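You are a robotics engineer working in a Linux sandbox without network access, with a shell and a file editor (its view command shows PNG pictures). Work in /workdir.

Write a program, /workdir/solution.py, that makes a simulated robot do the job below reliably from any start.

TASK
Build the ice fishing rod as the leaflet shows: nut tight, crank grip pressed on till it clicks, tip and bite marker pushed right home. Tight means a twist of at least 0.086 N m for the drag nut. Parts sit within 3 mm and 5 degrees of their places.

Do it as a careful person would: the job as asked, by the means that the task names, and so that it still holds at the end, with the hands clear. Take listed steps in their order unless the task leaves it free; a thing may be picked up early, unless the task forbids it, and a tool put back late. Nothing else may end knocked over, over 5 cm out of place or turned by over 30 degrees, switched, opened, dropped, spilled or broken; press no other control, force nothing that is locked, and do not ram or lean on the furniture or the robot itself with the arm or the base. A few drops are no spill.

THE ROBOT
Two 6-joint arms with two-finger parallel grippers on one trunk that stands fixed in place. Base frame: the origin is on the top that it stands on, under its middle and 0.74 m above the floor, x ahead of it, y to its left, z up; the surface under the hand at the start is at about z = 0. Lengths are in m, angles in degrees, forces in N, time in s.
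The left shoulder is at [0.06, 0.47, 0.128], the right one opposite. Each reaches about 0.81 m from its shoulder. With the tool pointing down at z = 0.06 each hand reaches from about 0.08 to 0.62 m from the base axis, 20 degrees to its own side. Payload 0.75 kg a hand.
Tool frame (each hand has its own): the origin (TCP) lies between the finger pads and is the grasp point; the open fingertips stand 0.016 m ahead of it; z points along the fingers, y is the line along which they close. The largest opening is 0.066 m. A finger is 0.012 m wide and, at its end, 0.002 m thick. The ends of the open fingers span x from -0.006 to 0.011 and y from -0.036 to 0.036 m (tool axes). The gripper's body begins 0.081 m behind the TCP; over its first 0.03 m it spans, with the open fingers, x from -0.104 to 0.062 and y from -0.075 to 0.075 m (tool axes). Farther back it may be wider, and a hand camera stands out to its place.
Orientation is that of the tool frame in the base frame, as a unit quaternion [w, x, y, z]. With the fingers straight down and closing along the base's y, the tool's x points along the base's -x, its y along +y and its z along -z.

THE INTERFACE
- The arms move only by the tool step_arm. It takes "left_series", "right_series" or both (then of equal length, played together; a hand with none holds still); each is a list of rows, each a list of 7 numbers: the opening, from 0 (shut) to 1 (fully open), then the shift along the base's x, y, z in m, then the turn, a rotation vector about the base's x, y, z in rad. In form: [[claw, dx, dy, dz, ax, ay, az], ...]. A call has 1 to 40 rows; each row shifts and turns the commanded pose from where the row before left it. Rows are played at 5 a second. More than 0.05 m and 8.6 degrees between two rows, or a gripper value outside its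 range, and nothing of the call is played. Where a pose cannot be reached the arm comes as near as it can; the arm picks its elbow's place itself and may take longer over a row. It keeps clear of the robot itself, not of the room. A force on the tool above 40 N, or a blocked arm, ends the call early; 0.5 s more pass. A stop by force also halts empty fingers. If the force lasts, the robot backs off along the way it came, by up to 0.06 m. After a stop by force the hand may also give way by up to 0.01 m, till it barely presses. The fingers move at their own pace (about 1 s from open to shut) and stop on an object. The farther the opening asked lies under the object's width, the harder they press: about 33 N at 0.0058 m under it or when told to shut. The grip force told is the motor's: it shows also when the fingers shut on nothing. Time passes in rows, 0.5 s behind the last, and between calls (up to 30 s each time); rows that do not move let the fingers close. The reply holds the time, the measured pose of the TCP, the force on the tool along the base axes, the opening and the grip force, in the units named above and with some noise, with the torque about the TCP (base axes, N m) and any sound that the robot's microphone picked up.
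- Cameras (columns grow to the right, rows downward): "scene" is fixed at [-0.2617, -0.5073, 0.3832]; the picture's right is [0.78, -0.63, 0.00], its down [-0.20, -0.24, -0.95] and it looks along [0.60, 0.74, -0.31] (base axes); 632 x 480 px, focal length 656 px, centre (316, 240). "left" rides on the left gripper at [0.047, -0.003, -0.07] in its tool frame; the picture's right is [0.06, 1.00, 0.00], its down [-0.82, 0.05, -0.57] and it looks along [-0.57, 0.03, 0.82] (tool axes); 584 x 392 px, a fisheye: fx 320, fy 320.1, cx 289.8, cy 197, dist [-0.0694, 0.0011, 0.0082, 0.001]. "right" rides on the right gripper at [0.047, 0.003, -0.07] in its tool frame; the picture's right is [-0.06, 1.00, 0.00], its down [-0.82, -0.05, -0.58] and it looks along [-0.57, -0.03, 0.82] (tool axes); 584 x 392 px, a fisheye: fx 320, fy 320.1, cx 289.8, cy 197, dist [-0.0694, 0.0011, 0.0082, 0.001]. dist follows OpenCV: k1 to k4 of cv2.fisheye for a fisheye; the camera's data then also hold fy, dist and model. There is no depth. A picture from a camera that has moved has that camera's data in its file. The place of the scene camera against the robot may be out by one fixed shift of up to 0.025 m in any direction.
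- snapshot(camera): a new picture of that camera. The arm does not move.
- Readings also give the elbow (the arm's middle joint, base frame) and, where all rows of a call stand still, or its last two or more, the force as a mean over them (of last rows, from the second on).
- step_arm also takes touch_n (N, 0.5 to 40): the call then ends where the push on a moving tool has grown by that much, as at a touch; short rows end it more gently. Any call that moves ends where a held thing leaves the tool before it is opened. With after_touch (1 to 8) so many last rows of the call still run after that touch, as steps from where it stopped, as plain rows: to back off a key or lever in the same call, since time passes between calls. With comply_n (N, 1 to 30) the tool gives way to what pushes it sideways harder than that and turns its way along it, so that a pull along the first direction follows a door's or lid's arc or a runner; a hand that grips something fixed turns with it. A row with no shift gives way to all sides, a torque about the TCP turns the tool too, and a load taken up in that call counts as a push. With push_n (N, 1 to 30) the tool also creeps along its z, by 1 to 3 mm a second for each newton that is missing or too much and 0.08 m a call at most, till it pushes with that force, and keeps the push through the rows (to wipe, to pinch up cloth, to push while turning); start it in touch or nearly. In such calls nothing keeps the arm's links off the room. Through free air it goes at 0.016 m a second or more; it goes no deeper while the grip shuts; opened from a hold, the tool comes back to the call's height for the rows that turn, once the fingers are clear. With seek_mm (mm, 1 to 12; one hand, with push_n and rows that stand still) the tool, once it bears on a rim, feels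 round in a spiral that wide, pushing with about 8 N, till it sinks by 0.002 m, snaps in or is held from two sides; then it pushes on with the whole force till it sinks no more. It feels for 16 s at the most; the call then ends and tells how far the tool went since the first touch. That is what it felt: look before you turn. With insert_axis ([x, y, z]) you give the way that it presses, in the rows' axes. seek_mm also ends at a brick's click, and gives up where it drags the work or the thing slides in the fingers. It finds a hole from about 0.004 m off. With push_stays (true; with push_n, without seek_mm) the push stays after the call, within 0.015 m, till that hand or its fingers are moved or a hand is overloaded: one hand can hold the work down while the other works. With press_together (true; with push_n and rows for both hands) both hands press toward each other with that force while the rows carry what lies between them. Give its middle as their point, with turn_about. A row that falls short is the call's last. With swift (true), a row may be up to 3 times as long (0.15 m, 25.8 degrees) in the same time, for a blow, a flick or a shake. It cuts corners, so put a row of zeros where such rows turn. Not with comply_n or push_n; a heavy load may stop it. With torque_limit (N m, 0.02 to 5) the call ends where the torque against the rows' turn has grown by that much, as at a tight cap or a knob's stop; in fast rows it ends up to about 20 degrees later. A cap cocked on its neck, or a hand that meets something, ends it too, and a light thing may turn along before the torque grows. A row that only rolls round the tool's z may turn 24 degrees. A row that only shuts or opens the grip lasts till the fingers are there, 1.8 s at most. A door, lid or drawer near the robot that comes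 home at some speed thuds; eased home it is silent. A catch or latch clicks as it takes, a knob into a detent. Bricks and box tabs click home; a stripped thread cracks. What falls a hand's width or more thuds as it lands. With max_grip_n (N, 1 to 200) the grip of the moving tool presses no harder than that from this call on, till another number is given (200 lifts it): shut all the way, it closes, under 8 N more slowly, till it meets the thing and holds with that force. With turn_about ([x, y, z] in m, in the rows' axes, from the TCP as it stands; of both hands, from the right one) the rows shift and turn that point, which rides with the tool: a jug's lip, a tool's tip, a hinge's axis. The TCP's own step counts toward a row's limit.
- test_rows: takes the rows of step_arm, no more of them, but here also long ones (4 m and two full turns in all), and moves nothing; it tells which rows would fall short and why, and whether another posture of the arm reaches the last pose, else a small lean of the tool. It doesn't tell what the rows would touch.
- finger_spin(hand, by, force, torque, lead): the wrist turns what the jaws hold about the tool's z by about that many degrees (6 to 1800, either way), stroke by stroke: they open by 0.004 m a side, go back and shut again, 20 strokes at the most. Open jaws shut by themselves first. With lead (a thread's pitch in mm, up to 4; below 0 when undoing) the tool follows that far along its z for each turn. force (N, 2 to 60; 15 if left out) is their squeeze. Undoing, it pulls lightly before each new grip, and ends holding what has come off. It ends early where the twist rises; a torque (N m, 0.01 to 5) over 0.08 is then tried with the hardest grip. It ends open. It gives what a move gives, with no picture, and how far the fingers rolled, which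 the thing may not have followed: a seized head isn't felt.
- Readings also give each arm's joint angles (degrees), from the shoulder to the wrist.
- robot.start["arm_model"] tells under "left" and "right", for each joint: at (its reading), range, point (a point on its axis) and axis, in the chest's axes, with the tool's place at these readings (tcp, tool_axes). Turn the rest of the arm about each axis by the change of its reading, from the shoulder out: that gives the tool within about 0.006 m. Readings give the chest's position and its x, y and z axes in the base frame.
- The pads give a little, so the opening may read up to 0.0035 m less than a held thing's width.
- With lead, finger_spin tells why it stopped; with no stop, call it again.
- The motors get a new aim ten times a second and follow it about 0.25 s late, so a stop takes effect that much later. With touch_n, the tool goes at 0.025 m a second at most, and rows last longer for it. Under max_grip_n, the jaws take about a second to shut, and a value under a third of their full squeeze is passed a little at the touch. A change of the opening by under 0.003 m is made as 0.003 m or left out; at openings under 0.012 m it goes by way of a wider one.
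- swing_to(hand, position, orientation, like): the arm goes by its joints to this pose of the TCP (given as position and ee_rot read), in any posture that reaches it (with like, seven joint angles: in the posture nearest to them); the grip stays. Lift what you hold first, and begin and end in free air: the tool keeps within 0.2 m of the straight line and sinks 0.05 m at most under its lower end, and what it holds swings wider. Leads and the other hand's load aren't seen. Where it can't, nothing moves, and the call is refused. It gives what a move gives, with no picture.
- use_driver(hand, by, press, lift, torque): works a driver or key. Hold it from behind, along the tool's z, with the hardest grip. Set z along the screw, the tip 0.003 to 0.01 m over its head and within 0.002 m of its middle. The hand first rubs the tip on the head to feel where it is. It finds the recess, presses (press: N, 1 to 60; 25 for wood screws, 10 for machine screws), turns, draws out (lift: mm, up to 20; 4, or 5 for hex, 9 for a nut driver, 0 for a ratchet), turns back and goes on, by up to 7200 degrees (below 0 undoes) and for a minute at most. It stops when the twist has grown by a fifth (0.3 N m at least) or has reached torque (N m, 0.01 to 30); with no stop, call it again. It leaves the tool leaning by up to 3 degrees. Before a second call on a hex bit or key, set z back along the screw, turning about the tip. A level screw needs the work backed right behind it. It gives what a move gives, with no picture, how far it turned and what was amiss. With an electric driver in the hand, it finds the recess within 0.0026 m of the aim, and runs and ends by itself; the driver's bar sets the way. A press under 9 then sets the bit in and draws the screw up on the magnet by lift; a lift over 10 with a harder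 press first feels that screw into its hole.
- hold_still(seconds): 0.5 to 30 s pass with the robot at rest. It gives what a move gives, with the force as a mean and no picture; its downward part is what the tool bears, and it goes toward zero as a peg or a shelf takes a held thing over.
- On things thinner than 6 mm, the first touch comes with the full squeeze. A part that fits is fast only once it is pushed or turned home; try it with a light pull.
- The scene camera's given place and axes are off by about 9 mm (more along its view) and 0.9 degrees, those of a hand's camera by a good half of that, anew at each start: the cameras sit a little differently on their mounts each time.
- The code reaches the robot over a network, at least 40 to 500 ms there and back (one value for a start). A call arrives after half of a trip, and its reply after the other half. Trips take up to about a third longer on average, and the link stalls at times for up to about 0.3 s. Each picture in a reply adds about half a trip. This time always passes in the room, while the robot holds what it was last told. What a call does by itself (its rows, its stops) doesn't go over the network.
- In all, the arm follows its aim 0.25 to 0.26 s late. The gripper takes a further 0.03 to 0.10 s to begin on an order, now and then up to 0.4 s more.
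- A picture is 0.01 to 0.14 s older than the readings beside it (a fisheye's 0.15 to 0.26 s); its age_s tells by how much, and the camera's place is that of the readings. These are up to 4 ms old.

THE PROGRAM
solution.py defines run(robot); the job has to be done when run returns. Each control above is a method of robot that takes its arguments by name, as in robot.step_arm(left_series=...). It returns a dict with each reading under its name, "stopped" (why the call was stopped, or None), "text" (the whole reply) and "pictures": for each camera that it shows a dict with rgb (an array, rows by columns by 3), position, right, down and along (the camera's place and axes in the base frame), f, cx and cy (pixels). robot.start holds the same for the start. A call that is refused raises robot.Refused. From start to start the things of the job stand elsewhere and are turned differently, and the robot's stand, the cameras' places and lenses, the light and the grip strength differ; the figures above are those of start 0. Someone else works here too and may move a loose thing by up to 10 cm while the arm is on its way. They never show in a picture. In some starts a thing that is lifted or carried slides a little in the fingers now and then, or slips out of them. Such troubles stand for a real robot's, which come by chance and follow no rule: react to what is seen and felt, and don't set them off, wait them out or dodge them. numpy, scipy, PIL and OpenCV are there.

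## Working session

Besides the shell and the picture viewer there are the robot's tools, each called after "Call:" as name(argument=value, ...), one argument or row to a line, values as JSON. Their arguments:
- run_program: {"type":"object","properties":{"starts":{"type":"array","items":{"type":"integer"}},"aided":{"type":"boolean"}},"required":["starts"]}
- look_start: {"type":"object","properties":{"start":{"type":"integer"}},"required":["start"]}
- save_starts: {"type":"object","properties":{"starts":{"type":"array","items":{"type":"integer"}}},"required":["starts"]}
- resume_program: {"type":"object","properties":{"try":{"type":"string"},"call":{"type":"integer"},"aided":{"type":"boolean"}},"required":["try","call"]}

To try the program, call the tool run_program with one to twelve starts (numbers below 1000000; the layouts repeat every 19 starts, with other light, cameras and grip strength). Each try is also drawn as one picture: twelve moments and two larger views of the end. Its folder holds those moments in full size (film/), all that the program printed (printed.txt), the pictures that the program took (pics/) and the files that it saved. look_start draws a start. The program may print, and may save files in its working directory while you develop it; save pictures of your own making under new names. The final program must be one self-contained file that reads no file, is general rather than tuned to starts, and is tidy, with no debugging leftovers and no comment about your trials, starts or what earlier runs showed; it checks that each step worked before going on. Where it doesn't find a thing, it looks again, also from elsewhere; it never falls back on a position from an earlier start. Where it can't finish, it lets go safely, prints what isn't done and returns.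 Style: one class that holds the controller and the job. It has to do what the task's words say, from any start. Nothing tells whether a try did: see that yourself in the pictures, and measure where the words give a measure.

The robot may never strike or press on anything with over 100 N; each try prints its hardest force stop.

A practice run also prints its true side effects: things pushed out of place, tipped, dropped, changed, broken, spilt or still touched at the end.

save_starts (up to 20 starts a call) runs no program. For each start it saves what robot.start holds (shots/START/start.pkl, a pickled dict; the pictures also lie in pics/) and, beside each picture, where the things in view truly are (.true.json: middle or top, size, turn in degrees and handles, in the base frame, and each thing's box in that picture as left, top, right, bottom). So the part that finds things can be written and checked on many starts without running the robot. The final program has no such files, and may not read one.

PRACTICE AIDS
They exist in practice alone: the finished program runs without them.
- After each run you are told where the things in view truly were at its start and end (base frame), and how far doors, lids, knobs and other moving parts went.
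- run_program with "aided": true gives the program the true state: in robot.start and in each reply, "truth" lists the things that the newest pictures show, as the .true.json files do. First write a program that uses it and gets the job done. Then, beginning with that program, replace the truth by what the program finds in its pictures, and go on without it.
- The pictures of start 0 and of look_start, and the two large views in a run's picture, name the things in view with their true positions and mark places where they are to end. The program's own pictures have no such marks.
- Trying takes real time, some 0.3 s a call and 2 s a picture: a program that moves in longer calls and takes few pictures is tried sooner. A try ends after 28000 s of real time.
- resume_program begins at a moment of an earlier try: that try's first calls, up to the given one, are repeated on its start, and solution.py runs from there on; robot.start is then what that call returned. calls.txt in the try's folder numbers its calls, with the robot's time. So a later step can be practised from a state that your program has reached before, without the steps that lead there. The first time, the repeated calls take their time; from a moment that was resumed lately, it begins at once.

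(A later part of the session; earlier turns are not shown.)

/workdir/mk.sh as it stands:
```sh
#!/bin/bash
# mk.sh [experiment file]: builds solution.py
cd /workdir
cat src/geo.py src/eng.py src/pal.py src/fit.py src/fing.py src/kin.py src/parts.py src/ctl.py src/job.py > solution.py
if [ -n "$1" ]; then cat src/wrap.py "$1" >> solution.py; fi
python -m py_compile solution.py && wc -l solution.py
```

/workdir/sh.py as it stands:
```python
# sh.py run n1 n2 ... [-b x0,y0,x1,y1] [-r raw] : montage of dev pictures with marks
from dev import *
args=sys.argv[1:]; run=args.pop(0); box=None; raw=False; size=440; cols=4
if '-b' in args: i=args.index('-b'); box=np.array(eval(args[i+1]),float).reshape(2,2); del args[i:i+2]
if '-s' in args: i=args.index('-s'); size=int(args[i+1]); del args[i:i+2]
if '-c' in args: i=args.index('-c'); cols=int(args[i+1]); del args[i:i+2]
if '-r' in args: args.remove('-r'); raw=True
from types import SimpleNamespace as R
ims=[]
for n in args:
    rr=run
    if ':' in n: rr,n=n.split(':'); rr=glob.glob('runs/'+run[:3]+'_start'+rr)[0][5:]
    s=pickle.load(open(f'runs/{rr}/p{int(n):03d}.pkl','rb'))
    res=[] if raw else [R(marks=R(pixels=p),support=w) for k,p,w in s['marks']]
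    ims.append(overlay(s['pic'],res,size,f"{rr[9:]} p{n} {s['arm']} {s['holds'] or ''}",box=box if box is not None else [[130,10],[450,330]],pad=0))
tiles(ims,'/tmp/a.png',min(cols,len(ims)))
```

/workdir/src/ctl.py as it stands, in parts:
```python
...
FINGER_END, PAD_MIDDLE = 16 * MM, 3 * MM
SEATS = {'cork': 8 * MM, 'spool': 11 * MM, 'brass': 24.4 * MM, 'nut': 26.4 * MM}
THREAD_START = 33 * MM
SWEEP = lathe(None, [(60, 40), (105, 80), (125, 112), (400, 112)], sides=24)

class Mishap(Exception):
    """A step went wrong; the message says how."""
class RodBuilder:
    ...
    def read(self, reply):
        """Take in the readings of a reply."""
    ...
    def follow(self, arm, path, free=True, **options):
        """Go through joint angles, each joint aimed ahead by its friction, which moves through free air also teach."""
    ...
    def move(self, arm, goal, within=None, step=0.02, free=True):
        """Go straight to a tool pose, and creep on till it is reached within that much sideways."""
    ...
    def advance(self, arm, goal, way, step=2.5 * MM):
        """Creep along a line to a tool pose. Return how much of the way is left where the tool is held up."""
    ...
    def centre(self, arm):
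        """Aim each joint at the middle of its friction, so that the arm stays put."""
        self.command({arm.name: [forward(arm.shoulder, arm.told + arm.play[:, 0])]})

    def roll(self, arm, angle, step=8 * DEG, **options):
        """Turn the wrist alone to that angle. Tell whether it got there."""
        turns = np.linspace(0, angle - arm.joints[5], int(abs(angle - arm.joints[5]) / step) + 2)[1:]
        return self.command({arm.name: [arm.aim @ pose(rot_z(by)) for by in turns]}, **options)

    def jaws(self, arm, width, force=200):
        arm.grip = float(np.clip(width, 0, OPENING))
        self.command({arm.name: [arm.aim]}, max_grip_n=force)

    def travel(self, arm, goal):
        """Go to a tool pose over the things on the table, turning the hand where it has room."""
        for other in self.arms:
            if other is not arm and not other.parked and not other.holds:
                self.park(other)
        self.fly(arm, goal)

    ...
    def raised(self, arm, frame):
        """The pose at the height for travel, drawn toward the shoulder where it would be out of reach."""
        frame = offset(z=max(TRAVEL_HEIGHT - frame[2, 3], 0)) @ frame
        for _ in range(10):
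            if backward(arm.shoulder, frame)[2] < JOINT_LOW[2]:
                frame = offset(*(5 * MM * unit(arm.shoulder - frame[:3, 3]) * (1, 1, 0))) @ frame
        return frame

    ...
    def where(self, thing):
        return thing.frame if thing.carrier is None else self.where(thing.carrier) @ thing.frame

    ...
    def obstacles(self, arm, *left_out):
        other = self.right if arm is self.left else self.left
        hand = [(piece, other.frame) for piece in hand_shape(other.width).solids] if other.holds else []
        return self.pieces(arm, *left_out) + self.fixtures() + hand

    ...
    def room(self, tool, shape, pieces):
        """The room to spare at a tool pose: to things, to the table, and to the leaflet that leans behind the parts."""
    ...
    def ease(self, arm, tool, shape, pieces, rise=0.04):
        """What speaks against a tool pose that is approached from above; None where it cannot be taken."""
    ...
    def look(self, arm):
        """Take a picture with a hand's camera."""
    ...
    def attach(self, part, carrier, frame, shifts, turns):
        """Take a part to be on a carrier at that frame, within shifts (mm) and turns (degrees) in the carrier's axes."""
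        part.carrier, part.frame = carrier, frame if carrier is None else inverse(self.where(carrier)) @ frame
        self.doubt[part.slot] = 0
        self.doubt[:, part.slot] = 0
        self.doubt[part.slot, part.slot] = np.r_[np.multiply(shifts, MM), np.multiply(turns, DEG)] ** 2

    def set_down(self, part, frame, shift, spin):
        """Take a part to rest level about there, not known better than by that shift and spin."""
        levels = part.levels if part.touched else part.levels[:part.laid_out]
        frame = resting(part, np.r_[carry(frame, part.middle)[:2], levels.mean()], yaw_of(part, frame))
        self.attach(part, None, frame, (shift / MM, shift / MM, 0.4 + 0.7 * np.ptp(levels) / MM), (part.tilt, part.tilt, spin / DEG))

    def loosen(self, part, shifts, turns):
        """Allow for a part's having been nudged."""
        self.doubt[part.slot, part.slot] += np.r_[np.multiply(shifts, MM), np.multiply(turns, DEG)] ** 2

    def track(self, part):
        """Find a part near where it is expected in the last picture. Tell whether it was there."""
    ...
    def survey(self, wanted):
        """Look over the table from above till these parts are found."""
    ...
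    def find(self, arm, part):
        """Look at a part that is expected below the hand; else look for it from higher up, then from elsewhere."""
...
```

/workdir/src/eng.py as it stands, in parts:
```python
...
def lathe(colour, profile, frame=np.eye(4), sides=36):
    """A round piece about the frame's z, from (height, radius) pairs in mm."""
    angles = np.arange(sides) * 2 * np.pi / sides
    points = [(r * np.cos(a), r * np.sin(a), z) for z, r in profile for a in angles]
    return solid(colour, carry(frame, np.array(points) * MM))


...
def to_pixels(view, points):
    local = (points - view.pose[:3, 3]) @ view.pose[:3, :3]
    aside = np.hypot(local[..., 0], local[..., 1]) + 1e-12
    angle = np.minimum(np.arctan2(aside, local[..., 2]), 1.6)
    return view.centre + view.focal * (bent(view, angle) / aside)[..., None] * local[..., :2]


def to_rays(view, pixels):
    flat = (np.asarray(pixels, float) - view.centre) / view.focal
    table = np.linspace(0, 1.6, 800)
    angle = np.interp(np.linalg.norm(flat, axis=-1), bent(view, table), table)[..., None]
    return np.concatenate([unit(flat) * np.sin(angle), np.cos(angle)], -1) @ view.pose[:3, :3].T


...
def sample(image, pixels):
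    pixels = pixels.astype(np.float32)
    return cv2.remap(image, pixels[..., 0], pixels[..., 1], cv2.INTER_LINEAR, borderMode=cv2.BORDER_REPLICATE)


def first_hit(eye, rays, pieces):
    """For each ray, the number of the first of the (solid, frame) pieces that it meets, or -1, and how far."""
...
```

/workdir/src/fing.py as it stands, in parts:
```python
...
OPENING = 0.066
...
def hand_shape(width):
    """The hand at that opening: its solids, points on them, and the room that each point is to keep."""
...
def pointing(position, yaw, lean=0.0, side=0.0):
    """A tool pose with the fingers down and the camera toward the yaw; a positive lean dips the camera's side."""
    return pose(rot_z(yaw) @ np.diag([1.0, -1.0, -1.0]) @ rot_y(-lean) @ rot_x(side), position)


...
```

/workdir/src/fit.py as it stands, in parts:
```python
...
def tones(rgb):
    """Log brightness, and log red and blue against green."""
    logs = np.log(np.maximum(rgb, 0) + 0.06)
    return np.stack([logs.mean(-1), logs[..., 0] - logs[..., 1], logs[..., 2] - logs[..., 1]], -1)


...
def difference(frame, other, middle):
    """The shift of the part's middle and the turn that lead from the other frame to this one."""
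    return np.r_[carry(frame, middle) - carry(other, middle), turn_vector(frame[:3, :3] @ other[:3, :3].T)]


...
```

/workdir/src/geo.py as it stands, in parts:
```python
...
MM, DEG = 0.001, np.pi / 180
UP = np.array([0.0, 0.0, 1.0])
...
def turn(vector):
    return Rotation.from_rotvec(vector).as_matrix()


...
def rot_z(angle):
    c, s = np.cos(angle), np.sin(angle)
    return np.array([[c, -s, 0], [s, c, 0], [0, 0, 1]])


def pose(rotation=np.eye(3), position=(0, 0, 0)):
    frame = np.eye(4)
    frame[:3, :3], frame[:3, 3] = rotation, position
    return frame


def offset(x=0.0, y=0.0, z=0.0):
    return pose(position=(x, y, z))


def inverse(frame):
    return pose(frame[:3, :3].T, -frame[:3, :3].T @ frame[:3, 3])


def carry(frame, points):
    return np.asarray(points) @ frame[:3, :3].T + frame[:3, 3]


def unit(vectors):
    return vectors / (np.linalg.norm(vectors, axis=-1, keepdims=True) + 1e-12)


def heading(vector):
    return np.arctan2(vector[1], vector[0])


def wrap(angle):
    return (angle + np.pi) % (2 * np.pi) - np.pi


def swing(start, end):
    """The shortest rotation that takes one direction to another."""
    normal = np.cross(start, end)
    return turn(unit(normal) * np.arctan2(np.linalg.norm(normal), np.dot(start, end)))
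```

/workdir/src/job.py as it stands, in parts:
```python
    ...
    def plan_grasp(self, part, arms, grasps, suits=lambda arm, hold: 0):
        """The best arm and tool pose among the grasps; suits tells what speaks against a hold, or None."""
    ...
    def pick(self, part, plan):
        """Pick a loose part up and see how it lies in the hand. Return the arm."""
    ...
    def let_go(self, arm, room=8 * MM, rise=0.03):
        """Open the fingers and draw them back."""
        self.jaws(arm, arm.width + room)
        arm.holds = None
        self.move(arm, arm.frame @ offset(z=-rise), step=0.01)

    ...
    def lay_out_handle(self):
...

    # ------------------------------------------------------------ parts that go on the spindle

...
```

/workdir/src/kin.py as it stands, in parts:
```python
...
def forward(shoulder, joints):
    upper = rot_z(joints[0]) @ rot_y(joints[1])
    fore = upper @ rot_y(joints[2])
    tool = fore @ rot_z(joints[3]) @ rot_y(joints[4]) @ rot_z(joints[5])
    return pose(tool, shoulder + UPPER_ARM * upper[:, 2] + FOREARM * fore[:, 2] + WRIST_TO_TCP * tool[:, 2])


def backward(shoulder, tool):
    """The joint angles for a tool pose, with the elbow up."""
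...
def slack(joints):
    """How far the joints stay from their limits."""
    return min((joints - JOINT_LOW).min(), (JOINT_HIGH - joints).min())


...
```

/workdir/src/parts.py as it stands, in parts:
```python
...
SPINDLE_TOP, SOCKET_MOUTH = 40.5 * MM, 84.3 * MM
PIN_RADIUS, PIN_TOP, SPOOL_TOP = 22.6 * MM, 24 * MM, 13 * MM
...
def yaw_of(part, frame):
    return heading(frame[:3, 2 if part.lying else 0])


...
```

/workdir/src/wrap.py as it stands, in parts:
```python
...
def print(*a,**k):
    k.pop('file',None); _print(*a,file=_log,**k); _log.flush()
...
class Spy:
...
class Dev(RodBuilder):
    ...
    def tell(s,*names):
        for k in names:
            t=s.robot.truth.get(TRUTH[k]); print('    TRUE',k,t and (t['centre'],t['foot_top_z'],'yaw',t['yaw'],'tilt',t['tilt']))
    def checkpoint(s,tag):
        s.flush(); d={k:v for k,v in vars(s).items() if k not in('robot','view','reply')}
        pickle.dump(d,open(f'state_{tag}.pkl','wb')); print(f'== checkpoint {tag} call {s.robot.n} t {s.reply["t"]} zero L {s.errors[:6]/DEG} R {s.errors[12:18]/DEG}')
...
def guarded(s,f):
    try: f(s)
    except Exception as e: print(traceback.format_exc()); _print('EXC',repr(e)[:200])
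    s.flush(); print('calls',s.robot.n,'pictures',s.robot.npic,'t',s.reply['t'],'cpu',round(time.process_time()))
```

View /tmp/a.png

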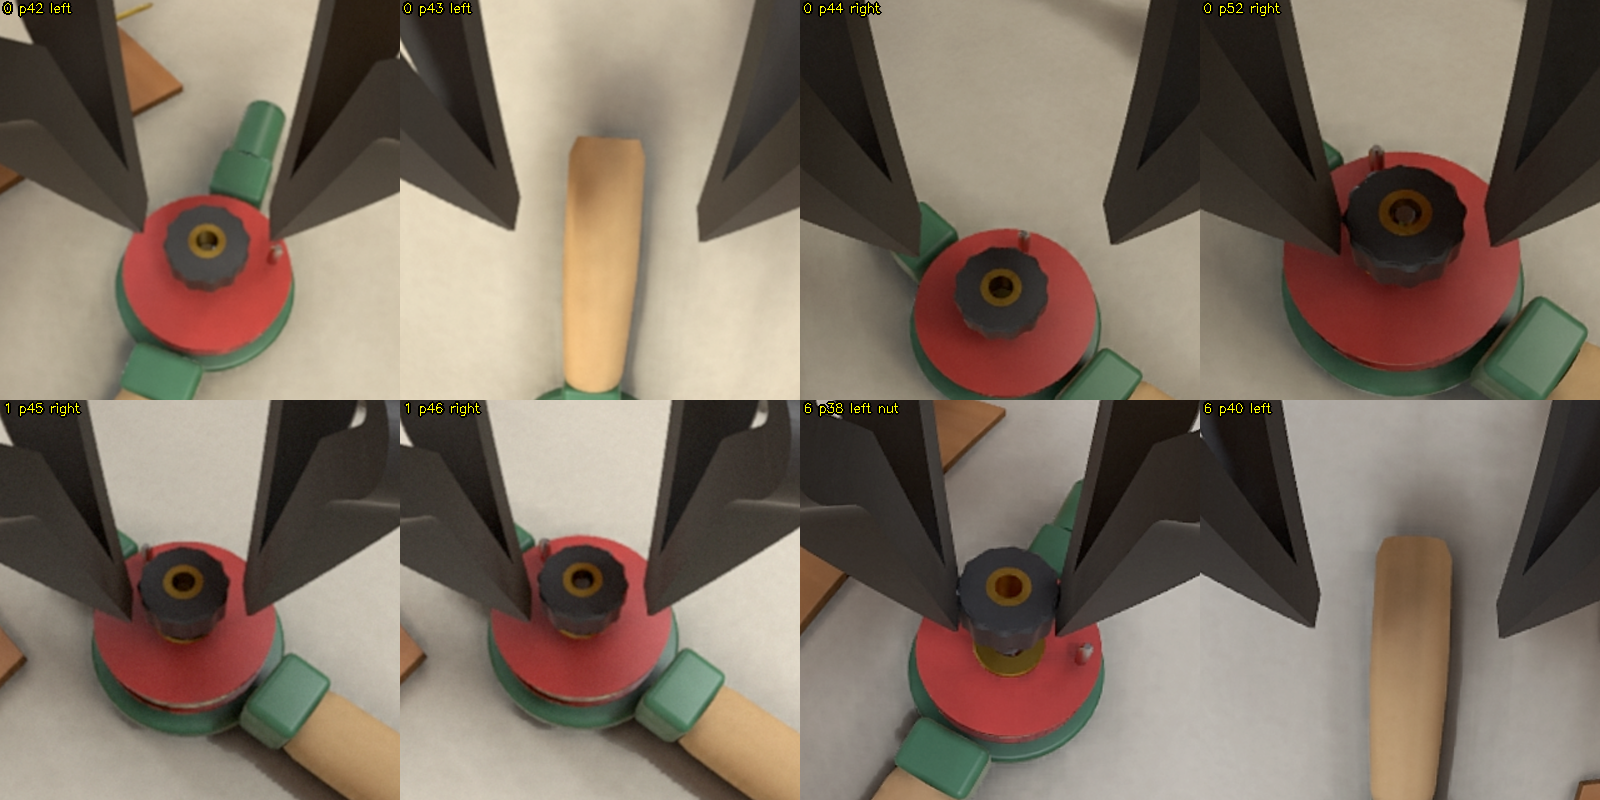

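```bash
cd /workdir; python - <<'E'
s=open('src/job.py').read()
head=s[:s.index("    # ------------------------------------------------------------ parts that go on the spindle")]
body='''    # ------------------------------------------------------------ fitting a part

    def plan_spin(self, arm, hold, target, width, spins=SPINS):
        """The best turn about its own axis for a held part to reach a target: the cost and the tool pose, or None."""
        shape, pieces, best = hand_shape(width), self.obstacles(arm, arm.holds), None
        for spin in spins:
            tool = target @ pose(rot_z(spin)) @ inverse(hold)
            strain = self.ease(arm, tool, shape, pieces) if tool[2, 2] < -0.5 else None
            if strain is not None and (best is None or strain < best[0]):
                best = strain, tool
        return best

    def fetch(self, part, target, grasps=None):
        """Pick a part up in a way that lets it reach the target. Return the arm."""
        def suits(arm, hold):
            best = self.plan_spin(arm, hold, target, part.width + 6 * MM, SPINS[::2])
            return best and best[0]

        return self.pick(part, lambda: self.plan_grasp(part, self.arms, (grasps or self.grasps)(part), suits))

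    def bring(self, arm, target, back):
        """Carry the held part to that far before the target, along its axis."""
        best = self.plan_spin(arm, arm.holds.frame, target, arm.holds.width + 6 * MM)
        if best is None:
            raise Mishap(f'the {arm.holds.title} cannot be brought to its place as it is held')
        self.travel(arm, offset(*(back * target[:3, 2])) @ best[1])
        self.loosen(self.handle, (2, 2, 0), (0, 0, 2))

    def tool_for(self, arm, target):
        """The tool pose that brings the held part's end and axis to the target, with the least turn."""
        held = self.where(arm.holds)
        return pose(swing(held[:3, 2], target[:3, 2]) @ held[:3, :3], target[:3, 3]) @ inverse(arm.holds.frame)

    def line_up(self, arm, base, target):
        """Bring the held part to a frame on the base part, by sight of both."""
        for _ in range(4):
            self.look(arm)
            if not self.track(arm.holds):
                raise Mishap(f'the {arm.holds.title} is not seen in the hand')
            if not any([self.track(part) for part in (base.carrier, base) if part is not None]):
                raise Mishap(f'the {base.title} is not where it was')
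            goal = self.tool_for(arm, self.where(base) @ target)
            miss = np.linalg.norm(difference(goal, arm.frame, arm.holds.frame[:3, 3])[:3])
            self.move(arm, goal, 0.5 * MM, step=0.01)
            if miss < 3 * MM:
                return

    def shake(self, arm, way, size):
        """Rub to and fro across the way in, keeping the push."""
        across = unit(np.cross(way, arm.frame[:3, 3] - arm.shoulder))
        for side in (across, np.cross(way, across)):
            shifts = [offset(*(side * size * share)) for share in (0.5, 1, 0.5, 0, -0.5, -1, -0.5, 0)]
            self.follow(arm, [backward(arm.shoulder, shift @ arm.frame) for shift in shifts], free=False)

    def feed(self, arm, base, mouth, depth, spare=2 * MM):
        """Feed the held part in at the mouth, a frame on the base part, till no more than the spare depth is left."""
        for _ in range(3):
            self.line_up(arm, base, mouth @ offset(z=3 * MM))
            entry = self.where(base) @ mouth
            goal, way = self.tool_for(arm, entry @ offset(z=-depth)), -entry[:3, 2]
            for size in (2 * MM, 2.5 * MM, 3 * MM, 0):
                left = self.advance(arm, goal, way)
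                print('   feed', arm.holds.title, 'left', round(left / MM, 1), 'at', (inverse(entry) @ self.where(arm.holds))[:3, 3] / MM, self.reply[arm.name + '_force'])
                if left < spare:
                    return
                if size:
                    self.shake(arm, way, size)
            self.move(arm, offset(*(-way * (depth - left + 8 * MM))) @ arm.frame, step=0.005, free=False)
            self.loosen(self.handle, (2, 2, 0), (0, 0, 2))
            self.loosen(arm.holds, (1, 0, 1), (0, 3, 0))
        raise Mishap(f'the {arm.holds.title} does not go on')

    def leave_on(self, arm, base, seat):
        """Let go of the held part at its seat on the base part, and look at it there."""
        part = arm.holds
        spin = rot_z(heading((inverse(self.where(base) @ seat) @ self.where(part))[:3, 0]))
        self.let_go(arm, 6 * MM, 0.02)
        self.attach(part, base, self.where(base) @ seat @ pose(spin), (1, 1, 2), (2, 2, 2))
        self.loosen(self.handle, (2, 2, 0), (0, 0, 2))
        self.find(arm, self.handle)
        return self.track(part)

    # ------------------------------------------------------------ the reel

    def slip_on(self, name):
        """Put a washer, the spool or the nut on the spindle."""
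        part, handle, seat = self.parts[name], self.handle, offset(z=SEATS[name])
        arm = self.fetch(part, handle.frame @ seat)
        self.bring(arm, handle.frame @ seat, SPINDLE_TOP + 0.02 - SEATS[name])
        proud = max(FINGER_END - part.frame[2, 3], 0)
        self.feed(arm, handle, offset(z=SPINDLE_TOP), SPINDLE_TOP - SEATS[name] - proud - 0.5 * MM)
        self.leave_on(arm, handle, seat)

    def centre_brass(self):
        """Nudge the brass washer off the spindle's shoulder, where it hangs unless it is centred."""
        brass, handle = self.parts['brass'], self.handle
        arm = self.view.arm
        for tries in range(4):
            aside = brass.frame[:2, 3]
            if np.linalg.norm(aside) < (0.55 + 0.1 * tries) * MM:
                return
            tools = [handle.frame @ pointing((0, 0, SEATS['brass']), heading(aside) + side * 90 * DEG) for side in (-1, 1)]
            tool = min(tools, key=lambda tool: abs(backward(arm.shoulder, tool)[5] - 0.5 * arm.joints[5]))
            hold = inverse(handle.frame) @ tool @ offset(-PAD_MIDDLE, 0, -FINGER_END)
            arm.grip = brass.width + 6 * MM
            self.move(arm, offset(z=0.02) @ handle.frame @ hold, MM)
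            self.find(arm, handle)
            self.move(arm, offset(z=4 * MM) @ handle.frame @ hold, 0.5 * MM)
            self.advance(arm, handle.frame @ hold, -UP)
            self.jaws(arm, 0, 6)
            self.let_go(arm, 6 * MM, 0.02)
            self.loosen(handle, (1, 1, 0), (0, 0, 1))
            self.loosen(brass, (1.5, 1.5, 0.5), (2, 2, 0))
            self.find(arm, handle)
            self.track(brass)

    def hold_handle(self):
        """Take the cork in the left hand, leaning away from the spindle so that the right hand has room."""
        handle, arm = self.handle, self.left
        shape, best = hand_shape(44 * MM), None
        pieces = self.obstacles(arm, handle) + [(SWEEP, handle.frame)]
        for turned in (0, np.pi):
            for lean in range(0, 50, 5):
                tool = handle.frame @ pointing((-128 * MM, 0, 13.6 * MM), turned, -lean * DEG * np.cos(turned))
                tool = tool @ offset(-PAD_MIDDLE, 0, -11 * MM)
                strain = self.ease(arm, tool, shape, pieces)
                if strain is not None and (best is None or strain + lean / 90 < best[0]):
                    best = strain + lean / 90, inverse(handle.frame) @ tool
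        if best is None:
            raise Mishap('the handle cannot be held')
        arm.grip = 46 * MM
        self.travel(arm, offset(z=0.045) @ handle.frame @ best[1])
        self.find(arm, handle)
        self.move(arm, offset(z=0.02) @ handle.frame @ best[1], within=MM)
        self.move(arm, handle.frame @ best[1], within=0.7 * MM, step=0.006)
        self.jaws(arm, 0)
        if abs(arm.width - 26 * MM) > 4 * MM:
            raise Mishap('the fingers did not close on the cork')
        arm.holds = handle
        self.centre(arm)
        self.loosen(handle, (1.5, 1.5, 0.3), (0.3, 0.3, 2))

    def release_handle(self):
        self.let_go(self.left, 16 * MM, 0.04)
        self.set_down(self.handle, self.handle.frame, 3 * MM, 2 * DEG)

    def round_nut(self, height=0.0):
        """The right hand's pose at the beginning of a stroke, with the fingertips just over the spool's pin."""
        joints = backward(self.right.shoulder, pointing(carry(self.handle.frame, (0, 0, 34.5 * MM + FINGER_END + height)), 0))
        return forward(self.right.shoulder, np.r_[joints[:5], -STROKE / 2])

    def twist(self, arm):
        """The torque against a tightening turn, as a mean of some readings."""
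        readings = [self.reply[arm.name + '_torque'][2]]
        for _ in range(2):
            self.read(self.robot.hold_still(seconds=0.5))
            readings.append(self.reply[arm.name + '_torque'][2])
        return np.mean(readings)

    def tighten_nut(self):
        """Screw the nut down stroke by stroke with the right wrist, while the left hand holds the handle."""
        nut, handle, arm = self.parts['nut'], self.handle, self.right
        self.hold_handle()
        arm.grip = 40 * MM
        self.travel(arm, self.round_nut(0.05))
        self.find(arm, handle)
        self.move(arm, self.round_nut(0.016), MM)
        running = []
        for _ in range(14):
            self.look(arm)
            self.track(handle)
            self.track(nut)
            if np.any(np.abs(difference(self.round_nut(), arm.frame, np.zeros(3))[:3]) > np.array([1.5, 1.5, 2.5]) * MM):
                self.move(arm, self.round_nut(), 0.8 * MM, step=0.006)
                self.centre(arm)
            self.jaws(arm, 0)
            if abs(arm.width - nut.width + MM) > 3 * MM:
                raise Mishap('the fingers did not close on the nut')
            tight = False
            if self.roll(arm, STROKE / 2 - 25 * DEG, torque_limit=0.1):
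                running.append(self.twist(arm))
            else:
                for _ in range(8):
                    self.roll(arm, arm.joints[5] + 4 * DEG)
                    twist = self.twist(arm)
                    print('    twist', round(twist, 3), np.round(running, 3), arm.joints[5] / DEG)
                    tight = twist > np.median(running or [0.03]) + 0.15
                    if tight:
                        break
            self.jaws(arm, 31 * MM)
            self.loosen(handle, (1, 1, 0.5), (0.4, 0.4, 1))
            self.loosen(nut, (0, 0, 1), (0, 0, 0))
            if tight:
                break
            self.roll(arm, -STROKE / 2)
        self.let_go(arm, 8 * MM, 0.03)
        self.release_handle()
        self.find(arm, handle)
        self.track(nut)

    # ------------------------------------------------------------ the crank

    def find_pin(self, arm):
        """Look straight down on the spool and turn its frame's x toward the pin."""
        spool, handle = self.parts['spool'], self.handle
        arm.grip = OPENING
        for side in (-1, 1, 0):
            tool = pointing(carry(handle.frame, (0, 0, 0.075)), heading(handle.frame[:3, 3] - arm.shoulder) + side * 70 * DEG, -25 * DEG)
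            self.travel(arm, offset(*((handle.frame - tool @ arm.mount)[:3, 3] * (1, 1, 0))) @ tool)
            self.find(arm, handle)
            if self.track(spool):
                angle, clear = pin_bearing(self.view, self.where(spool), self.pieces(spool))
                print('   pin', angle / DEG, clear, yaw_of(spool, self.where(spool) @ pose(rot_z(angle))) / DEG)
        spool.frame = spool.frame @ pose(rot_z(angle))
'''
open('src/job.py','w').write(head+body)
s=open('src/ctl.py').read()
s=s.replace("""SEATS = {'cork': 8 * MM, 'spool': 11 * MM, 'brass': 24.4 * MM, 'nut': 26.4 * MM}
THREAD_START = 33 * MM
""","""SEATS = {'cork': 8 * MM, 'spool': 11 * MM, 'brass': 24.4 * MM, 'nut': 33 * MM}
NUT_HOME, STROKE = 26.4 * MM, 310 * DEG
SPINS = np.arange(0, 360, 15) * DEG
""")
open('src/ctl.py','w').write(s)
s=open('src/parts.py').read()
s+='''

def pin_bearing(view, spool, others):
    """The angle about the spool's axis at which its pin stands out against its face, and how clearly."""
    angles = np.arange(0, 360, 0.5) * DEG
    across = np.array([-1.2, 0, 1.2, -3.4, -2.8, 2.8, 3.4]) * MM
    stick = np.array([(PIN_RADIUS, y, z) for y in across for z in np.linspace(SPOOL_TOP + 3 * MM, PIN_TOP - 0.5 * MM, 6)])
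    pixels = to_pixels(view, carry(spool, np.array([stick @ rot_z(angle).T for angle in angles])))
    eye, rays = view.pose[:3, 3], to_rays(view, pixels.reshape(-1, 2))
    face = lathe(None, [(12.9, 28.3), (13, 28.3)])
    valid = (first_hit(eye, rays, [(face, spool)] + others)[0] == 0).reshape(pixels.shape[:2]) * sample(view.free, pixels)
    tone = tones(sample(view.rgb, pixels)).reshape(len(angles), len(across), -1, 3)
    valid = valid.reshape(tone.shape[:3])
    beside = np.sum(tone[:, 3:] * valid[:, 3:, :, None], (1, 2)) / (valid[:, 3:].sum((1, 2))[:, None] + 1e-6)
    odd = np.linalg.norm((tone - beside[:, None, None]) * (0.6, 1, 0.5), axis=-1) * valid
    score = odd[:, :3].sum((1, 2)) / 18 - odd[:, 3:].sum((1, 2)) / (valid[:, 3:].sum((1, 2)) + 1e-6)
    score *= valid[:, 3:].mean((1, 2)) > 0.4
    apart = wrap(angles - angles[np.argmax(score)])
    peak = np.maximum(score - 0.5 * score.max(), 0) * (np.abs(apart) < 8 * DEG)
    return angles[np.argmax(score)] + peak @ apart / (peak.sum() + 1e-9), score.max() - score[np.abs(apart) > 15 * DEG].max()
'''
open('src/parts.py','w').write(s)
E
cat > exp/e8.py <<'E'
def job(s):
    s.survey(list(s.parts.values())); s.checkpoint('survey')
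    s.lay_out_handle(); s.checkpoint('handle')
    for n in ('cork','spool','brass'):
        s.slip_on(n); s.checkpoint(n)
    s.centre_brass(); s.checkpoint('centred')
    s.slip_on('nut'); s.checkpoint('nuton'); s.tighten_nut(); s.checkpoint('tight')
    s.find_pin(s.right); s.tell('spool','nut','brass'); s.checkpoint('pin')
    c=s.parts['crank']; a=s.left
    for flip in (0,np.pi):
        t=pointing(carry(c.frame,c.middle),yaw_of(c,c.frame)+flip)@offset(z=-0.05)
        if slack(backward(a.shoulder,t))<0: continue
        s.travel(a,s.raised(a,t)); s.find(a,c)
        t=pointing(carry(c.frame,c.middle),heading(t[:3,0]))@offset(z=-0.045)
        s.move(a,t); s.look(a); s.track(c); s.tell('crank')
def run(robot): guarded(Dev(Spy(robot)),job)
E
./mk.sh exp/e8.py
```

```text
1408 solution.py
```

Call:
run_program(
  starts=[0,1,2,3,5,6],
  aided=true,
)

```text
start 0: the program ran to its end; ended at 159 s after 160 calls; force stops 0; side effects: jig washer is still touched; picture: runs/018_start0/film.png
truly, at the start (base frame, m): rod handle middle [0.166, 0.079, 0.02], turned -108.0 degrees; cork washer middle [0.365, 0.205, 0.02], turned -79.0 degrees; red line spool middle [0.203, -0.164, 0.012], turned 157.0 degrees; brass washer middle [0.375, 0.151, 0.019], turned -79.0 degrees; yellow rod tip middle [0.371, -0.058, 0.02], turned -123.0 degrees; bite marker middle [0.339, -0.025, 0.02], turned -123.0 degrees; drag nut middle [0.229, 0.296, 0.007], turned -95.0 degrees; crank grip middle [0.335, 0.43, 0.006], turned 140.0 degrees; tip rest middle [0.36, -0.033, 0.011], turned -123.0 degrees; parts board middle [0.362, 0.219, 0.012], turned -79.0 degrees; leaflet middle [0.567, 0.046, 0.133], turned -88.0 degrees
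truly, at the end (base frame, m): rod handle middle [0.227, 0.037, 0.02], turned -90.0 degrees; red line spool middle [0.226, 0.004, 0.023], turned -140.0 degrees; brass washer middle [0.377, 0.15, 0.049], turned -83.0 degrees; yellow rod tip middle [0.371, -0.058, 0.02], turned -123.0 degrees; bite marker middle [0.339, -0.025, 0.02], turned -123.0 degrees; drag nut middle [0.229, 0.296, 0.007], turned -95.0 degrees; crank grip middle [0.335, 0.43, 0.006], turned 140.0 degrees; parts board middle [0.362, 0.219, 0.012], turned -79.0 degrees; tip rest middle [0.36, -0.033, 0.011], turned -123.0 degrees; leaflet middle [0.567, 0.046, 0.133], turned -88.0 degrees; ice fishing lure middle [0.58, -0.45, 0.006], turned -88.0 degrees; ice fishing lure middle [0.62, -0.37, 0.006], turned -101.0 degrees
EXC Mishap('the brass washer is not seen in the hand')

start 1: the program ran to its end; ended at 168 s after 110 calls; force stops 0; side effects: jig handle is still touched; jig drag is still touched; picture: runs/018_start1/film.png
truly, at the start (base frame, m): rod handle middle [0.242, 0.128, 0.02], turned -72.0 degrees; cork washer middle [0.39, 0.199, 0.02], turned -85.0 degrees; red line spool middle [0.203, -0.101, 0.012], turned -161.0 degrees; brass washer middle [0.395, 0.144, 0.019], turned -85.0 degrees; yellow rod tip middle [0.364, -0.133, 0.02], turned -90.0 degrees; bite marker middle [0.32, -0.122, 0.02], turned -90.0 degrees; drag nut middle [0.285, 0.288, 0.007], turned 32.0 degrees; crank grip middle [0.165, 0.341, 0.006], turned 77.0 degrees; tip rest middle [0.342, -0.118, 0.011], turned -90.0 degrees; leaflet middle [0.549, 0.165, 0.133], turned -88.0 degrees; woolly hat middle [0.571, 0.548, 0.093], turned -75.0 degrees; parts board middle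 [0.389, 0.214, 0.012], turned -85.0 degrees
truly, at the end (base frame, m): rod handle middle [0.255, 0.053, 0.04], turned -84.0 degrees; cork washer middle [0.26, 0.021, 0.046], turned 52.0 degrees; red line spool middle [0.203, -0.101, 0.012], turned -161.0 degrees; brass washer middle [0.395, 0.145, 0.019], turned -85.0 degrees; yellow rod tip middle [0.364, -0.133, 0.02], turned -90.0 degrees; bite marker middle [0.32, -0.122, 0.02], turned -90.0 degrees; drag nut middle [0.285, 0.288, 0.007], turned 32.0 degrees; crank grip middle [0.165, 0.341, 0.006], turned 77.0 degrees; tip rest middle [0.342, -0.118, 0.011], turned -90.0 degrees; parts board middle [0.389, 0.214, 0.012], turned -85.0 degrees; leaflet middle [0.549, 0.165, 0.133], turned -88.0 degrees; ice fishing lure middle [0.58, -0.5, 0.006], turned -88.0 degrees; ice fishing lure middle [0.62, -0.42, 0.006], turned -101.0 degrees
EXC Mishap('the cork washer is not seen in the hand')

start 2: the program ran to its end; ended at 587 s after 386 calls; force stops 0; side effects: none; picture: runs/018_start2/film.png
truly, at the start (base frame, m): rod handle middle [0.177, 0.248, 0.02], turned -58.0 degrees; cork washer middle [0.359, 0.381, 0.02], turned -91.0 degrees; red line spool middle [0.127, 0.008, 0.012], turned 159.0 degrees; brass washer middle [0.358, 0.326, 0.019], turned -91.0 degrees; yellow rod tip middle [0.338, -0.002, 0.02], turned -70.0 degrees; bite marker middle [0.293, -0.007, 0.02], turned -70.0 degrees; drag nut middle [0.388, 0.452, 0.015], turned 111.0 degrees; crank grip middle [0.311, 0.487, 0.006], turned 168.0 degrees; ice fishing lure middle [0.58, -0.4, 0.006], turned -88.0 degrees; parts board middle [0.359, 0.396, 0.012], turned -91.0 degrees; ice fishing lure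 middle [0.62, -0.32, 0.006], turned -101.0 degrees; cloudberry jar middle [0.63, -0.72, 0.053], turned -127.0 degrees; woolly hat middle [0.57, 0.648, 0.093], turned -75.0 degrees; leaflet middle [0.558, 0.168, 0.133], turned -99.0 degrees
truly, at the end (base frame, m): rod handle middle [0.209, 0.007, 0.02], turned -79.0 degrees; red line spool middle [0.214, -0.026, 0.023], turned 126.0 degrees; yellow rod tip middle [0.338, -0.002, 0.02], turned -70.0 degrees; bite marker middle [0.293, -0.007, 0.02], turned -70.0 degrees; drag nut middle [0.215, -0.025, 0.034], turned 174.0 degrees; crank grip middle [0.311, 0.487, 0.006], turned 168.0 degrees; parts board middle [0.359, 0.396, 0.012], turned -91.0 degrees; leaflet middle [0.558, 0.168, 0.133], turned -99.0 degrees

start 3: the program ran to its end; ended at 48 s after 37 calls; force stops 0; side effects: none; picture: runs/018_start3/film.png
truly, at the start (base frame, m): rod handle middle [0.177, 0.062, 0.02], turned -116.0 degrees; cork washer middle [0.32, 0.135, 0.02], turned -90.0 degrees; red line spool middle [0.125, -0.239, 0.012], turned -177.0 degrees; brass washer middle [0.32, 0.08, 0.019], turned -90.0 degrees; yellow rod tip middle [0.281, -0.23, 0.02], turned -126.0 degrees; bite marker middle [0.252, -0.195, 0.02], turned -126.0 degrees; drag nut middle [0.394, 0.202, 0.007], turned -44.0 degrees; crank grip middle [0.282, 0.222, 0.01], turned -165.0 degrees; parts board middle [0.32, 0.15, 0.012], turned -90.0 degrees; tip rest middle [0.272, -0.204, 0.011], turned -126.0 degrees; leaflet middle [0.518, -0.079, 0.133], turned -87.0 degrees; woolly hat middle [0.521, 0.448, 0.093], turned -75.0 degrees
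truly, at the end (base frame, m): rod handle middle [0.178, 0.065, 0.02], turned -110.0 degrees; cork washer middle [0.32, 0.135, 0.02], turned -90.0 degrees; red line spool middle [0.125, -0.239, 0.012], turned -177.0 degrees; brass washer middle [0.32, 0.08, 0.019], turned -90.0 degrees; yellow rod tip middle [0.281, -0.23, 0.02], turned -126.0 degrees; bite marker middle [0.252, -0.195, 0.02], turned -126.0 degrees; drag nut middle [0.394, 0.202, 0.007], turned -44.0 degrees; crank grip middle [0.282, 0.222, 0.01], turned -165.0 degrees; parts board middle [0.32, 0.15, 0.012], turned -90.0 degrees; tip rest middle [0.272, -0.204, 0.011], turned -126.0 degrees; woolly hat middle [0.521, 0.448, 0.093], turned -75.0 degrees; leaflet middle [0.518, -0.079, 0.133], turned -87.0 degrees
EXC Mishap('the right arm was stopped: stopped in row 1 (right hand): the held thing left the tool; the commanded pose is now the measured one')

start 5: the program ran to its end; ended at 603 s after 406 calls; force stops 0; side effects: none; picture: runs/018_start5/film.png
truly, at the start (base frame, m): rod handle middle [0.173, 0.19, 0.02], turned -79.0 degrees; cork washer middle [0.356, 0.292, 0.02], turned -96.0 degrees; red line spool middle [0.184, -0.053, 0.012], turned 90.0 degrees; brass washer middle [0.35, 0.238, 0.019], turned -96.0 degrees; yellow rod tip middle [0.368, -0.066, 0.02], turned -100.0 degrees; bite marker middle [0.327, -0.047, 0.02], turned -100.0 degrees; drag nut middle [0.36, 0.337, 0.015], turned -96.0 degrees; crank grip middle [0.511, 0.334, 0.006], turned -168.0 degrees; woolly hat middle [0.57, 0.548, 0.093], turned -75.0 degrees; ice fishing lure middle [0.58, -0.5, 0.006], turned -88.0 degrees; parts board middle [0.357, 0.307, 0.012], turned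 -96.0 degrees; ice fishing lure middle [0.62, -0.42, 0.006], turned -101.0 degrees; cloudberry jar middle [0.63, -0.82, 0.053], turned -127.0 degrees
truly, at the end (base frame, m): rod handle middle [0.245, 0.038, 0.02], turned -91.0 degrees; red line spool middle [0.244, 0.006, 0.023], turned 90.0 degrees; brass washer middle [0.244, 0.006, 0.026], turned -139.0 degrees; yellow rod tip middle [0.368, -0.066, 0.02], turned -100.0 degrees; bite marker middle [0.327, -0.047, 0.02], turned -100.0 degrees; drag nut middle [0.244, 0.005, 0.034], turned -91.0 degrees; crank grip middle [0.499, 0.387, 0.006], turned 50.0 degrees; parts board middle [0.356, 0.308, 0.012], turned -96.0 degrees; woolly hat middle [0.57, 0.548, 0.093], turned -75.0 degrees; leaflet middle [0.575, 0.068, 0.133], turned -92.0 degrees; ice fishing lure middle [0.58, -0.5, 0.006], turned -88.0 degrees; ice fishing lure middle [0.62, -0.42, 0.006], turned -101.0 degrees

start 6: the program ran to its end; ended at 531 s after 331 calls; force stops 0; side effects: none; picture: runs/018_start6/film.png
truly, at the start (base frame, m): rod handle middle [0.215, 0.297, 0.02], turned -87.0 degrees; cork washer middle [0.435, 0.204, 0.02], turned -92.0 degrees; red line spool middle [0.216, 0.033, 0.012], turned -156.0 degrees; brass washer middle [0.433, 0.149, 0.019], turned -92.0 degrees; yellow rod tip middle [0.447, -0.056, 0.02], turned -94.0 degrees; bite marker middle [0.404, -0.042, 0.02], turned -94.0 degrees; drag nut middle [0.309, 0.257, 0.007], turned 119.0 degrees; crank grip middle [0.373, 0.342, 0.006], turned 108.0 degrees; ice fishing lure middle [0.63, -0.45, 0.006], turned -88.0 degrees; ice fishing lure middle [0.67, -0.37, 0.006], turned -101.0 degrees; woolly hat middle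 [0.62, 0.598, 0.093], turned -75.0 degrees; parts board middle [0.435, 0.219, 0.012], turned -92.0 degrees; leaflet middle [0.598, 0.159, 0.133], turned -86.0 degrees; cloudberry jar middle [0.68, -0.77, 0.053], turned -127.0 degrees
truly, at the end (base frame, m): rod handle middle [0.308, 0.045, 0.02], turned -89.0 degrees; red line spool middle [0.309, 0.011, 0.023], turned -104.0 degrees; brass washer middle [0.309, 0.011, 0.026], turned 68.0 degrees; yellow rod tip middle [0.447, -0.056, 0.02], turned -94.0 degrees; bite marker middle [0.404, -0.042, 0.02], turned -94.0 degrees; drag nut middle [0.309, 0.012, 0.034], turned -3.0 degrees; crank grip middle [0.373, 0.342, 0.006], turned 108.0 degrees; parts board middle [0.435, 0.219, 0.012], turned -92.0 degrees; leaflet middle [0.598, 0.159, 0.133], turned -86.0 degrees; woolly hat middle [0.62, 0.598, 0.093], turned -75.0 degrees; tip rest middle [0.426, -0.04, 0.011], turned -94.0 degrees
```

```bash
cd /workdir; for s in 0 1 3; do echo ==== $s; grep -v "^  File\|^    [sa]\|^Trace\|^    \^\|^    ra\|^    try\|^    re" runs/018_start$s/log.txt | tail -$((s==1?22:11)) | cut -c1-190; done; for s in 2 5 6; do echo ==== $s; grep "feed\|twist\|pin \|TRUE spool\|FAIL\|track brass.*on handle\|!!" runs/018_start$s/log.txt | cut -c1-170; done
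```

```text
==== 0
  [145] p24 track brass ok 0.86/1.00 s1 err [ 2.2 -3.4  0. ]
  [155] p25 track brass FAIL 0.48/1.00 s0 err [ 2.2 -3.4  0. ]
    before grip brass [ 3.3  0.5 13.4]
  [157] jaws left 0 -> 19.5 force 32.9
  [160] p26 track brass FAIL 0.39/0.72 s0 err [ 2.2 -2.8 -0.2] in hand [ 3.2  0.  12.7] axis [  0.3  -0.9 -57.3]
         ~^^^
    ~~~~~~~~~^^^
           ~~~~~~~~~^^^^^^^^^^^^^^^^^^^^^^^^^^^^^^^^^^^^^^^^^^^^^^^^^^^^^^^^^^^^^^^^^^^^^^^^^^^^^^^^^^^^^^
<run_path>.Mishap: the brass washer is not seen in the hand

calls 160 pictures 26 t 158.5 cpu 7
==== 1
  [41] p10 track cork ok 0.92/1.00 s1 err [-2.4 -1.9 -0.1]
  [44] p11 track cork ok 0.92/1.00 s1 err [-2.4 -2.  -0.1]
  [48] p12 track cork ok 0.87/1.00 s1 err [-2.4 -1.9 -0.1]
    before grip cork [ 3.  -0.4 12.4]
  [53] jaws left 0 -> 30.8 force 22.7
  [56] p13 track cork ok 0.83/0.77 s1 err [-2.3 -2.   0.3] in hand [ 3.7 -0.  12.2] axis [ -0.2   0.8 -57.3]
  [59] p14 track cork ok 0.84/0.77 s2 err [-4.  -1.8  1. ] in hand [ 4.  -0.  11.7] axis [ -0.7   1.  -57.3]
  [59] p14 track handle ok 0.92/0.43 s0 err [-3.6 -1.6  0.1] yaw -0.0
  [70] p15 track cork ok 0.85/0.77 s1 err [-4.2 -1.2  0.8] in hand [ 4.1 -0.  11.4] axis [ -0.8   1.  -57.3]
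  [70] p15 track handle ok 0.94/0.41 s0 err [-3.7 -1.7  0.1] yaw 0.1
   feed cork washer left 14.0 at [  0.9  -1.  -15.6] [-0.6, -2.5, 10.2]
   feed cork washer left 14.3 at [  1.6   0.4 -15.3] [-0.9, -3.6, 11.5]
   feed cork washer left 4.6 at [  1.3  -0.1 -25.1] [7.0, -21.0, 5.2]
   feed cork washer left 4.4 at [  2.4   0.1 -25.3] [0.4, -9.3, 13.4]
  [110] p16 track cork FAIL 0.26/0.62 s0 err [-2.7 -1.8  5.2] in hand [ 4.1 -0.  11.4] axis [ -0.8   1.  -57.3]
         ~^^^
    ~~~~~~~~~^^^
    ~~~~~~~~~^^^^^^^^^^^^^^^^^^^^^^^^^^^^^^^^^^^^^^^^^^^^^^^^^^^^^^^^^^^^^^^^^^^^^^^^^^^^^^^^^^
    ~~~~~~~~~~~~^^^^^^^^^^^^^^^^^^^^^^^^^^^^^^^^^^^^^
<run_path>.Mishap: the cork washer is not seen in the hand

calls 110 pictures 16 t 167.2 cpu 4
==== 3
  [33] jaws right 0 -> 23.0 force 30.3
  [36] p8 track handle ok 0.51/0.31 s0 err [ 3.3  5.5 14.4] yaw -5.6 in hand [43.9  2.5 48.6] axis [-15.3   2.5 -55.2]
  [37] step_arm !! stopped in row 1 (right hand): the held thing left the tool; the commanded pose is now the measured one ['stopped in row 1 (right hand): the held thing left the tool; the 
         ~^^^
    ~~~~~~~~~~~~~~~~^^
    ~~~~~~~~~~~^^^^^^^^^^^^^^^^^^^^^^^^^^^^
    ~~~~~~~~^^^^^^^^^^^
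    ~~~~~~~~~~~^^^^^^^^^^^^^^^^^^^^^^^^^^^^^^^^^^^^^^^^^^^^^^^^^^^^^^^^^^^^^^^^^^^^^^^^^^^^^^^^^^^^^^^^^^^^^^^^^^^^^^^^^^^^^^^
<run_path>.Mishap: the right arm was stopped: stopped in row 1 (right hand): the held thing left the tool; the commanded pose is now the measured one

calls 37 pictures 8 t 48.3 cpu 3
==== 2
  [20] p6 track crank FAIL 0.41/1.00 s0 err [ -62.6 -458.     4.8]
   feed cork washer left 13.5 at [ -0.1   0.3 -17.1] [1.9, -8.7, 13.4]
   feed cork washer left 0.8 at [  0.6   0.4 -29.9] [3.2, -10.5, 11.0]
   feed spool left 14.0 at [  1.   -0.7 -15. ] [5.7, -20.1, 12.8]
   feed spool left 0.1 at [ -2.9   0.  -28.9] [1.4, -4.8, 5.3]
   feed brass washer left 0.2 at [ -0.2   0.8 -13.2] [2.3, -4.9, 9.2]
  [207] p35 track brass ok 0.79/1.00 s1 err [-2.5 -1.1 -0.9] on handle [ 0.1 -0.5 24.1] axis [ 0.8  0.7 57.3] TRUE z [0.025, 0.027] tilt 0
   feed drag nut left 5.0 at [ 0.8  0.7 -2. ] [5.8, -22.9, -0.9]
   feed drag nut left 0.4 at [ 0.4 -0.3 -6.6] [0.5, -3.2, 5.9]
  [350] step_arm !! stopped in row 24 (right hand): the torque grew by the amount asked; the commanded pose is now the measured one ['stopped in row 24 (right hand): the 
    twist 0.253 [0.1 0.1 0.1 0.1 0.1 0.  0.1] 31.428389534379196
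   pin 340.7858833953538 0.41902397148610737 126.00651054542746
   pin 340.71349133849696 0.4047635257112392 125.94337566673076
   pin 341.06034319135944 0.34747241589337136 126.35658363322531
    TRUE spool ([0.214, -0.026, 0.023], [0.011, 0.035], 'yaw', 126.0, 'tilt', 0)
== checkpoint pin call 372 t 556.4 zero L [ 0.  -0.1 -0.1  0.2  0.9  0. ] R [-0.7 -0.2  0.3  0.9  1.6  2.8]
  [380] p58 track crank FAIL 0.40/1.00 s0 err [-0.2  5.  -9.3]
  [386] p60 track crank FAIL 0.53/1.00 s0 err [-0.9  2.6 -4.8]
==== 5
  [10] p3 track crank FAIL 0.46/1.00 s0 err [ -75.2 -101.     2.4]
   feed cork washer left 13.2 at [  1.   -0.4 -15.8] [-0.6, -1.4, 10.3]
   feed cork washer left 13.1 at [  1.7   0.4 -15.9] [-6.7, 11.9, 7.4]
   feed cork washer left 0.4 at [ -2.3   0.8 -28.5] [4.3, -5.5, 16.6]
   feed spool left -0.9 at [  0.3  -0.3 -29.9] [-6.9, 17.7, -0.9]
   feed brass washer left 1.0 at [  0.7   0.1 -12.8] [0.2, -3.6, 8.3]
  [214] p29 track brass ok 0.95/1.00 s0 err [-6.6 -3.6 -0.8] on handle [-0.3 -0.2 24.2] axis [ 0.4  0.  57.3] TRUE z [0.025, 0.027] tilt 0
   feed drag nut left 6.3 at [ 0.8 -0.1 -0.7] [-0.8, 5.5, 8.6]
   feed drag nut left -0.3 at [-0.9 -1.5 -7.3] [7.6, -19.7, 0.2]
  [367] step_arm !! stopped in row 24 (right hand): the torque grew by the amount asked; the commanded pose is now the measured one ['stopped in row 24 (right hand): the 
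    twist 0.173 [ 0.   0.   0.  -0.   0.   0.1  0. ] 26.36872085618308
    twist 0.197 [ 0.   0.   0.  -0.   0.   0.1  0. ] 30.031197635457346
   pin 0.6860811105377111 0.4302506973184871 89.47090208749115
   pin 359.54016418878035 0.3802016145003105 88.80703888929109
   pin 0.6115987004782925 0.3848886063459577 89.79837641318471
    TRUE spool ([0.244, 0.006, 0.023], [0.011, 0.035], 'yaw', 90.0, 'tilt', 0)
== checkpoint pin call 392 t 571.4 zero L [ 0.7  0.2 -0.5 -1.8  1.9  1.4] R [ 1.6 -0.1  0.2 -2.9 -0.9  0.5]
  [400] p52 track crank FAIL 0.04/1.00 s0 err [ 11.2 -51.9   6.8]
  [403] p53 track crank FAIL 0.02/1.00 s0 err [ 11.2 -51.9   6.8]
==== 6
   feed cork washer left 0.2 at [ -0.3   0.  -28.9] [3.2, -7.4, 9.7]
   feed spool left 0.4 at [  0.   -0.1 -28.6] [-0.4, 3.0, 2.8]
   feed brass washer left -0.3 at [  0.1  -0.2 -14.4] [2.7, -7.3, 7.5]
  [158] p29 track brass ok 0.95/1.00 s2 err [-10.1 -10.4  -1. ] on handle [-0.6 -1.1 24. ] axis [-0.2  0.1 57.3] TRUE z [0.025, 0.028] tilt 3
  [177] p31 track brass ok 0.91/1.00 s1 err [-10.9 -10.1  -0.9] on handle [-0.2 -0.2 24.1] axis [-0.9  0.8 57.3] TRUE z [0.025, 0.027] tilt 0
   feed drag nut left 7.3 at [1.8 1.6 0.3] [8.1, -13.8, 12.9]
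   feed drag nut left 0.4 at [-1.4 -1.3 -6.6] [11.1, -22.4, -2.1]
  [292] step_arm !! stopped in row 26 (right hand): the torque grew by the amount asked; the commanded pose is now the measured one ['stopped in row 26 (right hand): the 
    twist 0.167 [0.  0.  0.  0.  0.1 0.1 0. ] 42.562749082633275
    twist 0.207 [0.  0.  0.  0.  0.1 0.1 0. ] 46.532546646105516
   pin 135.6589439089758 0.3438616896934142 -104.33457531675826
   pin 134.88990379267537 0.5579908083823748 -104.94606810704478
   pin 134.72208426057566 0.5703362674022334 -104.91689910972457
    TRUE spool ([0.309, 0.011, 0.023], [0.011, 0.035], 'yaw', -104.0, 'tilt', 0)
== checkpoint pin call 317 t 500.5 zero L [ 1.9 -0.3 -0.4 -6.4  1.3  0.2] R [ 1.7 -0.1  0.7 -4.4 -1.1  0.3]
```

```bash
cd /workdir; python sh.py 018_start0 25 26 1:15 1:16 3:7 3:8 2:58 2:60 -s 400; grep -n "crank\|handle" runs/018_start3/log.txt | cut -c1-150 | head -20; grep -n "crank" runs/018_start6/log.txt | cut -c1-150
```

```text
1:  [4] p1 search handle ok 0.90/0.82 s0 err [17.5 -4.6 -0. ] yaw 5.0
5:  [4] p1 search crank ok 0.93/1.00 s0 err [ 4.1  7.3 -0.9]
6:  [7] p2 track handle ok 0.85/0.48 s3 err [11.1 -0.4 -0. ] yaw 2.0
10:  [7] p2 track crank ok 0.69/1.00 s0 err [ 2.9 -0.3  3.3]
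14:  [14] p4 track handle ok 0.93/0.89 s1 err [ 5.7 -4.9 -0. ] yaw 1.0
16:  [14] p4 search crank ok 0.62/0.49 s0 err [ -71.6 -177.     0.4]
20:  [17] p5 track handle ok 0.92/0.64 s3 err [ 7.8 -0.2  0. ] yaw 1.1
21:  [20] p6 track handle ok 0.93/0.61 s1 err [7.4 0.7 0. ] yaw 1.0
22:  [23] p7 track handle ok 0.92/0.61 s0 err [7.5 1.  0. ] yaw 1.0
23:    before grip handle [43.6  1.8 26.9]
25:  [36] p8 track handle ok 0.51/0.31 s0 err [ 3.3  5.5 14.4] yaw -5.6 in hand [43.9  2.5 48.6] axis [-15.3   2.5 -55.2]
32:    s.lay_out_handle(); s.checkpoint('handle')
34:  File "solution.py", line 1092, in lay_out_handle
4:  [4] p1 search crank ok 0.76/1.00 s0 err [36.6  9.6  3.3]
10:  [7] p2 track crank ok 0.94/0.85 s2 err [10.6 -8.4 -1.6]
14:  [10] p3 track crank ok 0.80/1.00 s1 err [ 8.1 -9.4 -1.4]
150:  [322] p53 track crank ok 0.80/1.00 s2 err [-0.9 -4.3 -1.8]
151:  [325] p54 track crank ok 0.85/1.00 s6 err [-2.  -5.1  0.6]
152:    TRUE crank ([0.373, 0.342, 0.006], [0.0, 0.013], 'yaw', 108.0, 'tilt', 89)
153:  [328] p55 track crank ok 0.87/1.00 s1 err [-2.1 -5.4  0.9]
154:  [331] p56 track crank ok 0.78/1.00 s1 err [-2.2 -5.4  1.3]
155:    TRUE crank ([0.373, 0.342, 0.006], [0.0, 0.013], 'yaw', 108.0, 'tilt', 89)
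```

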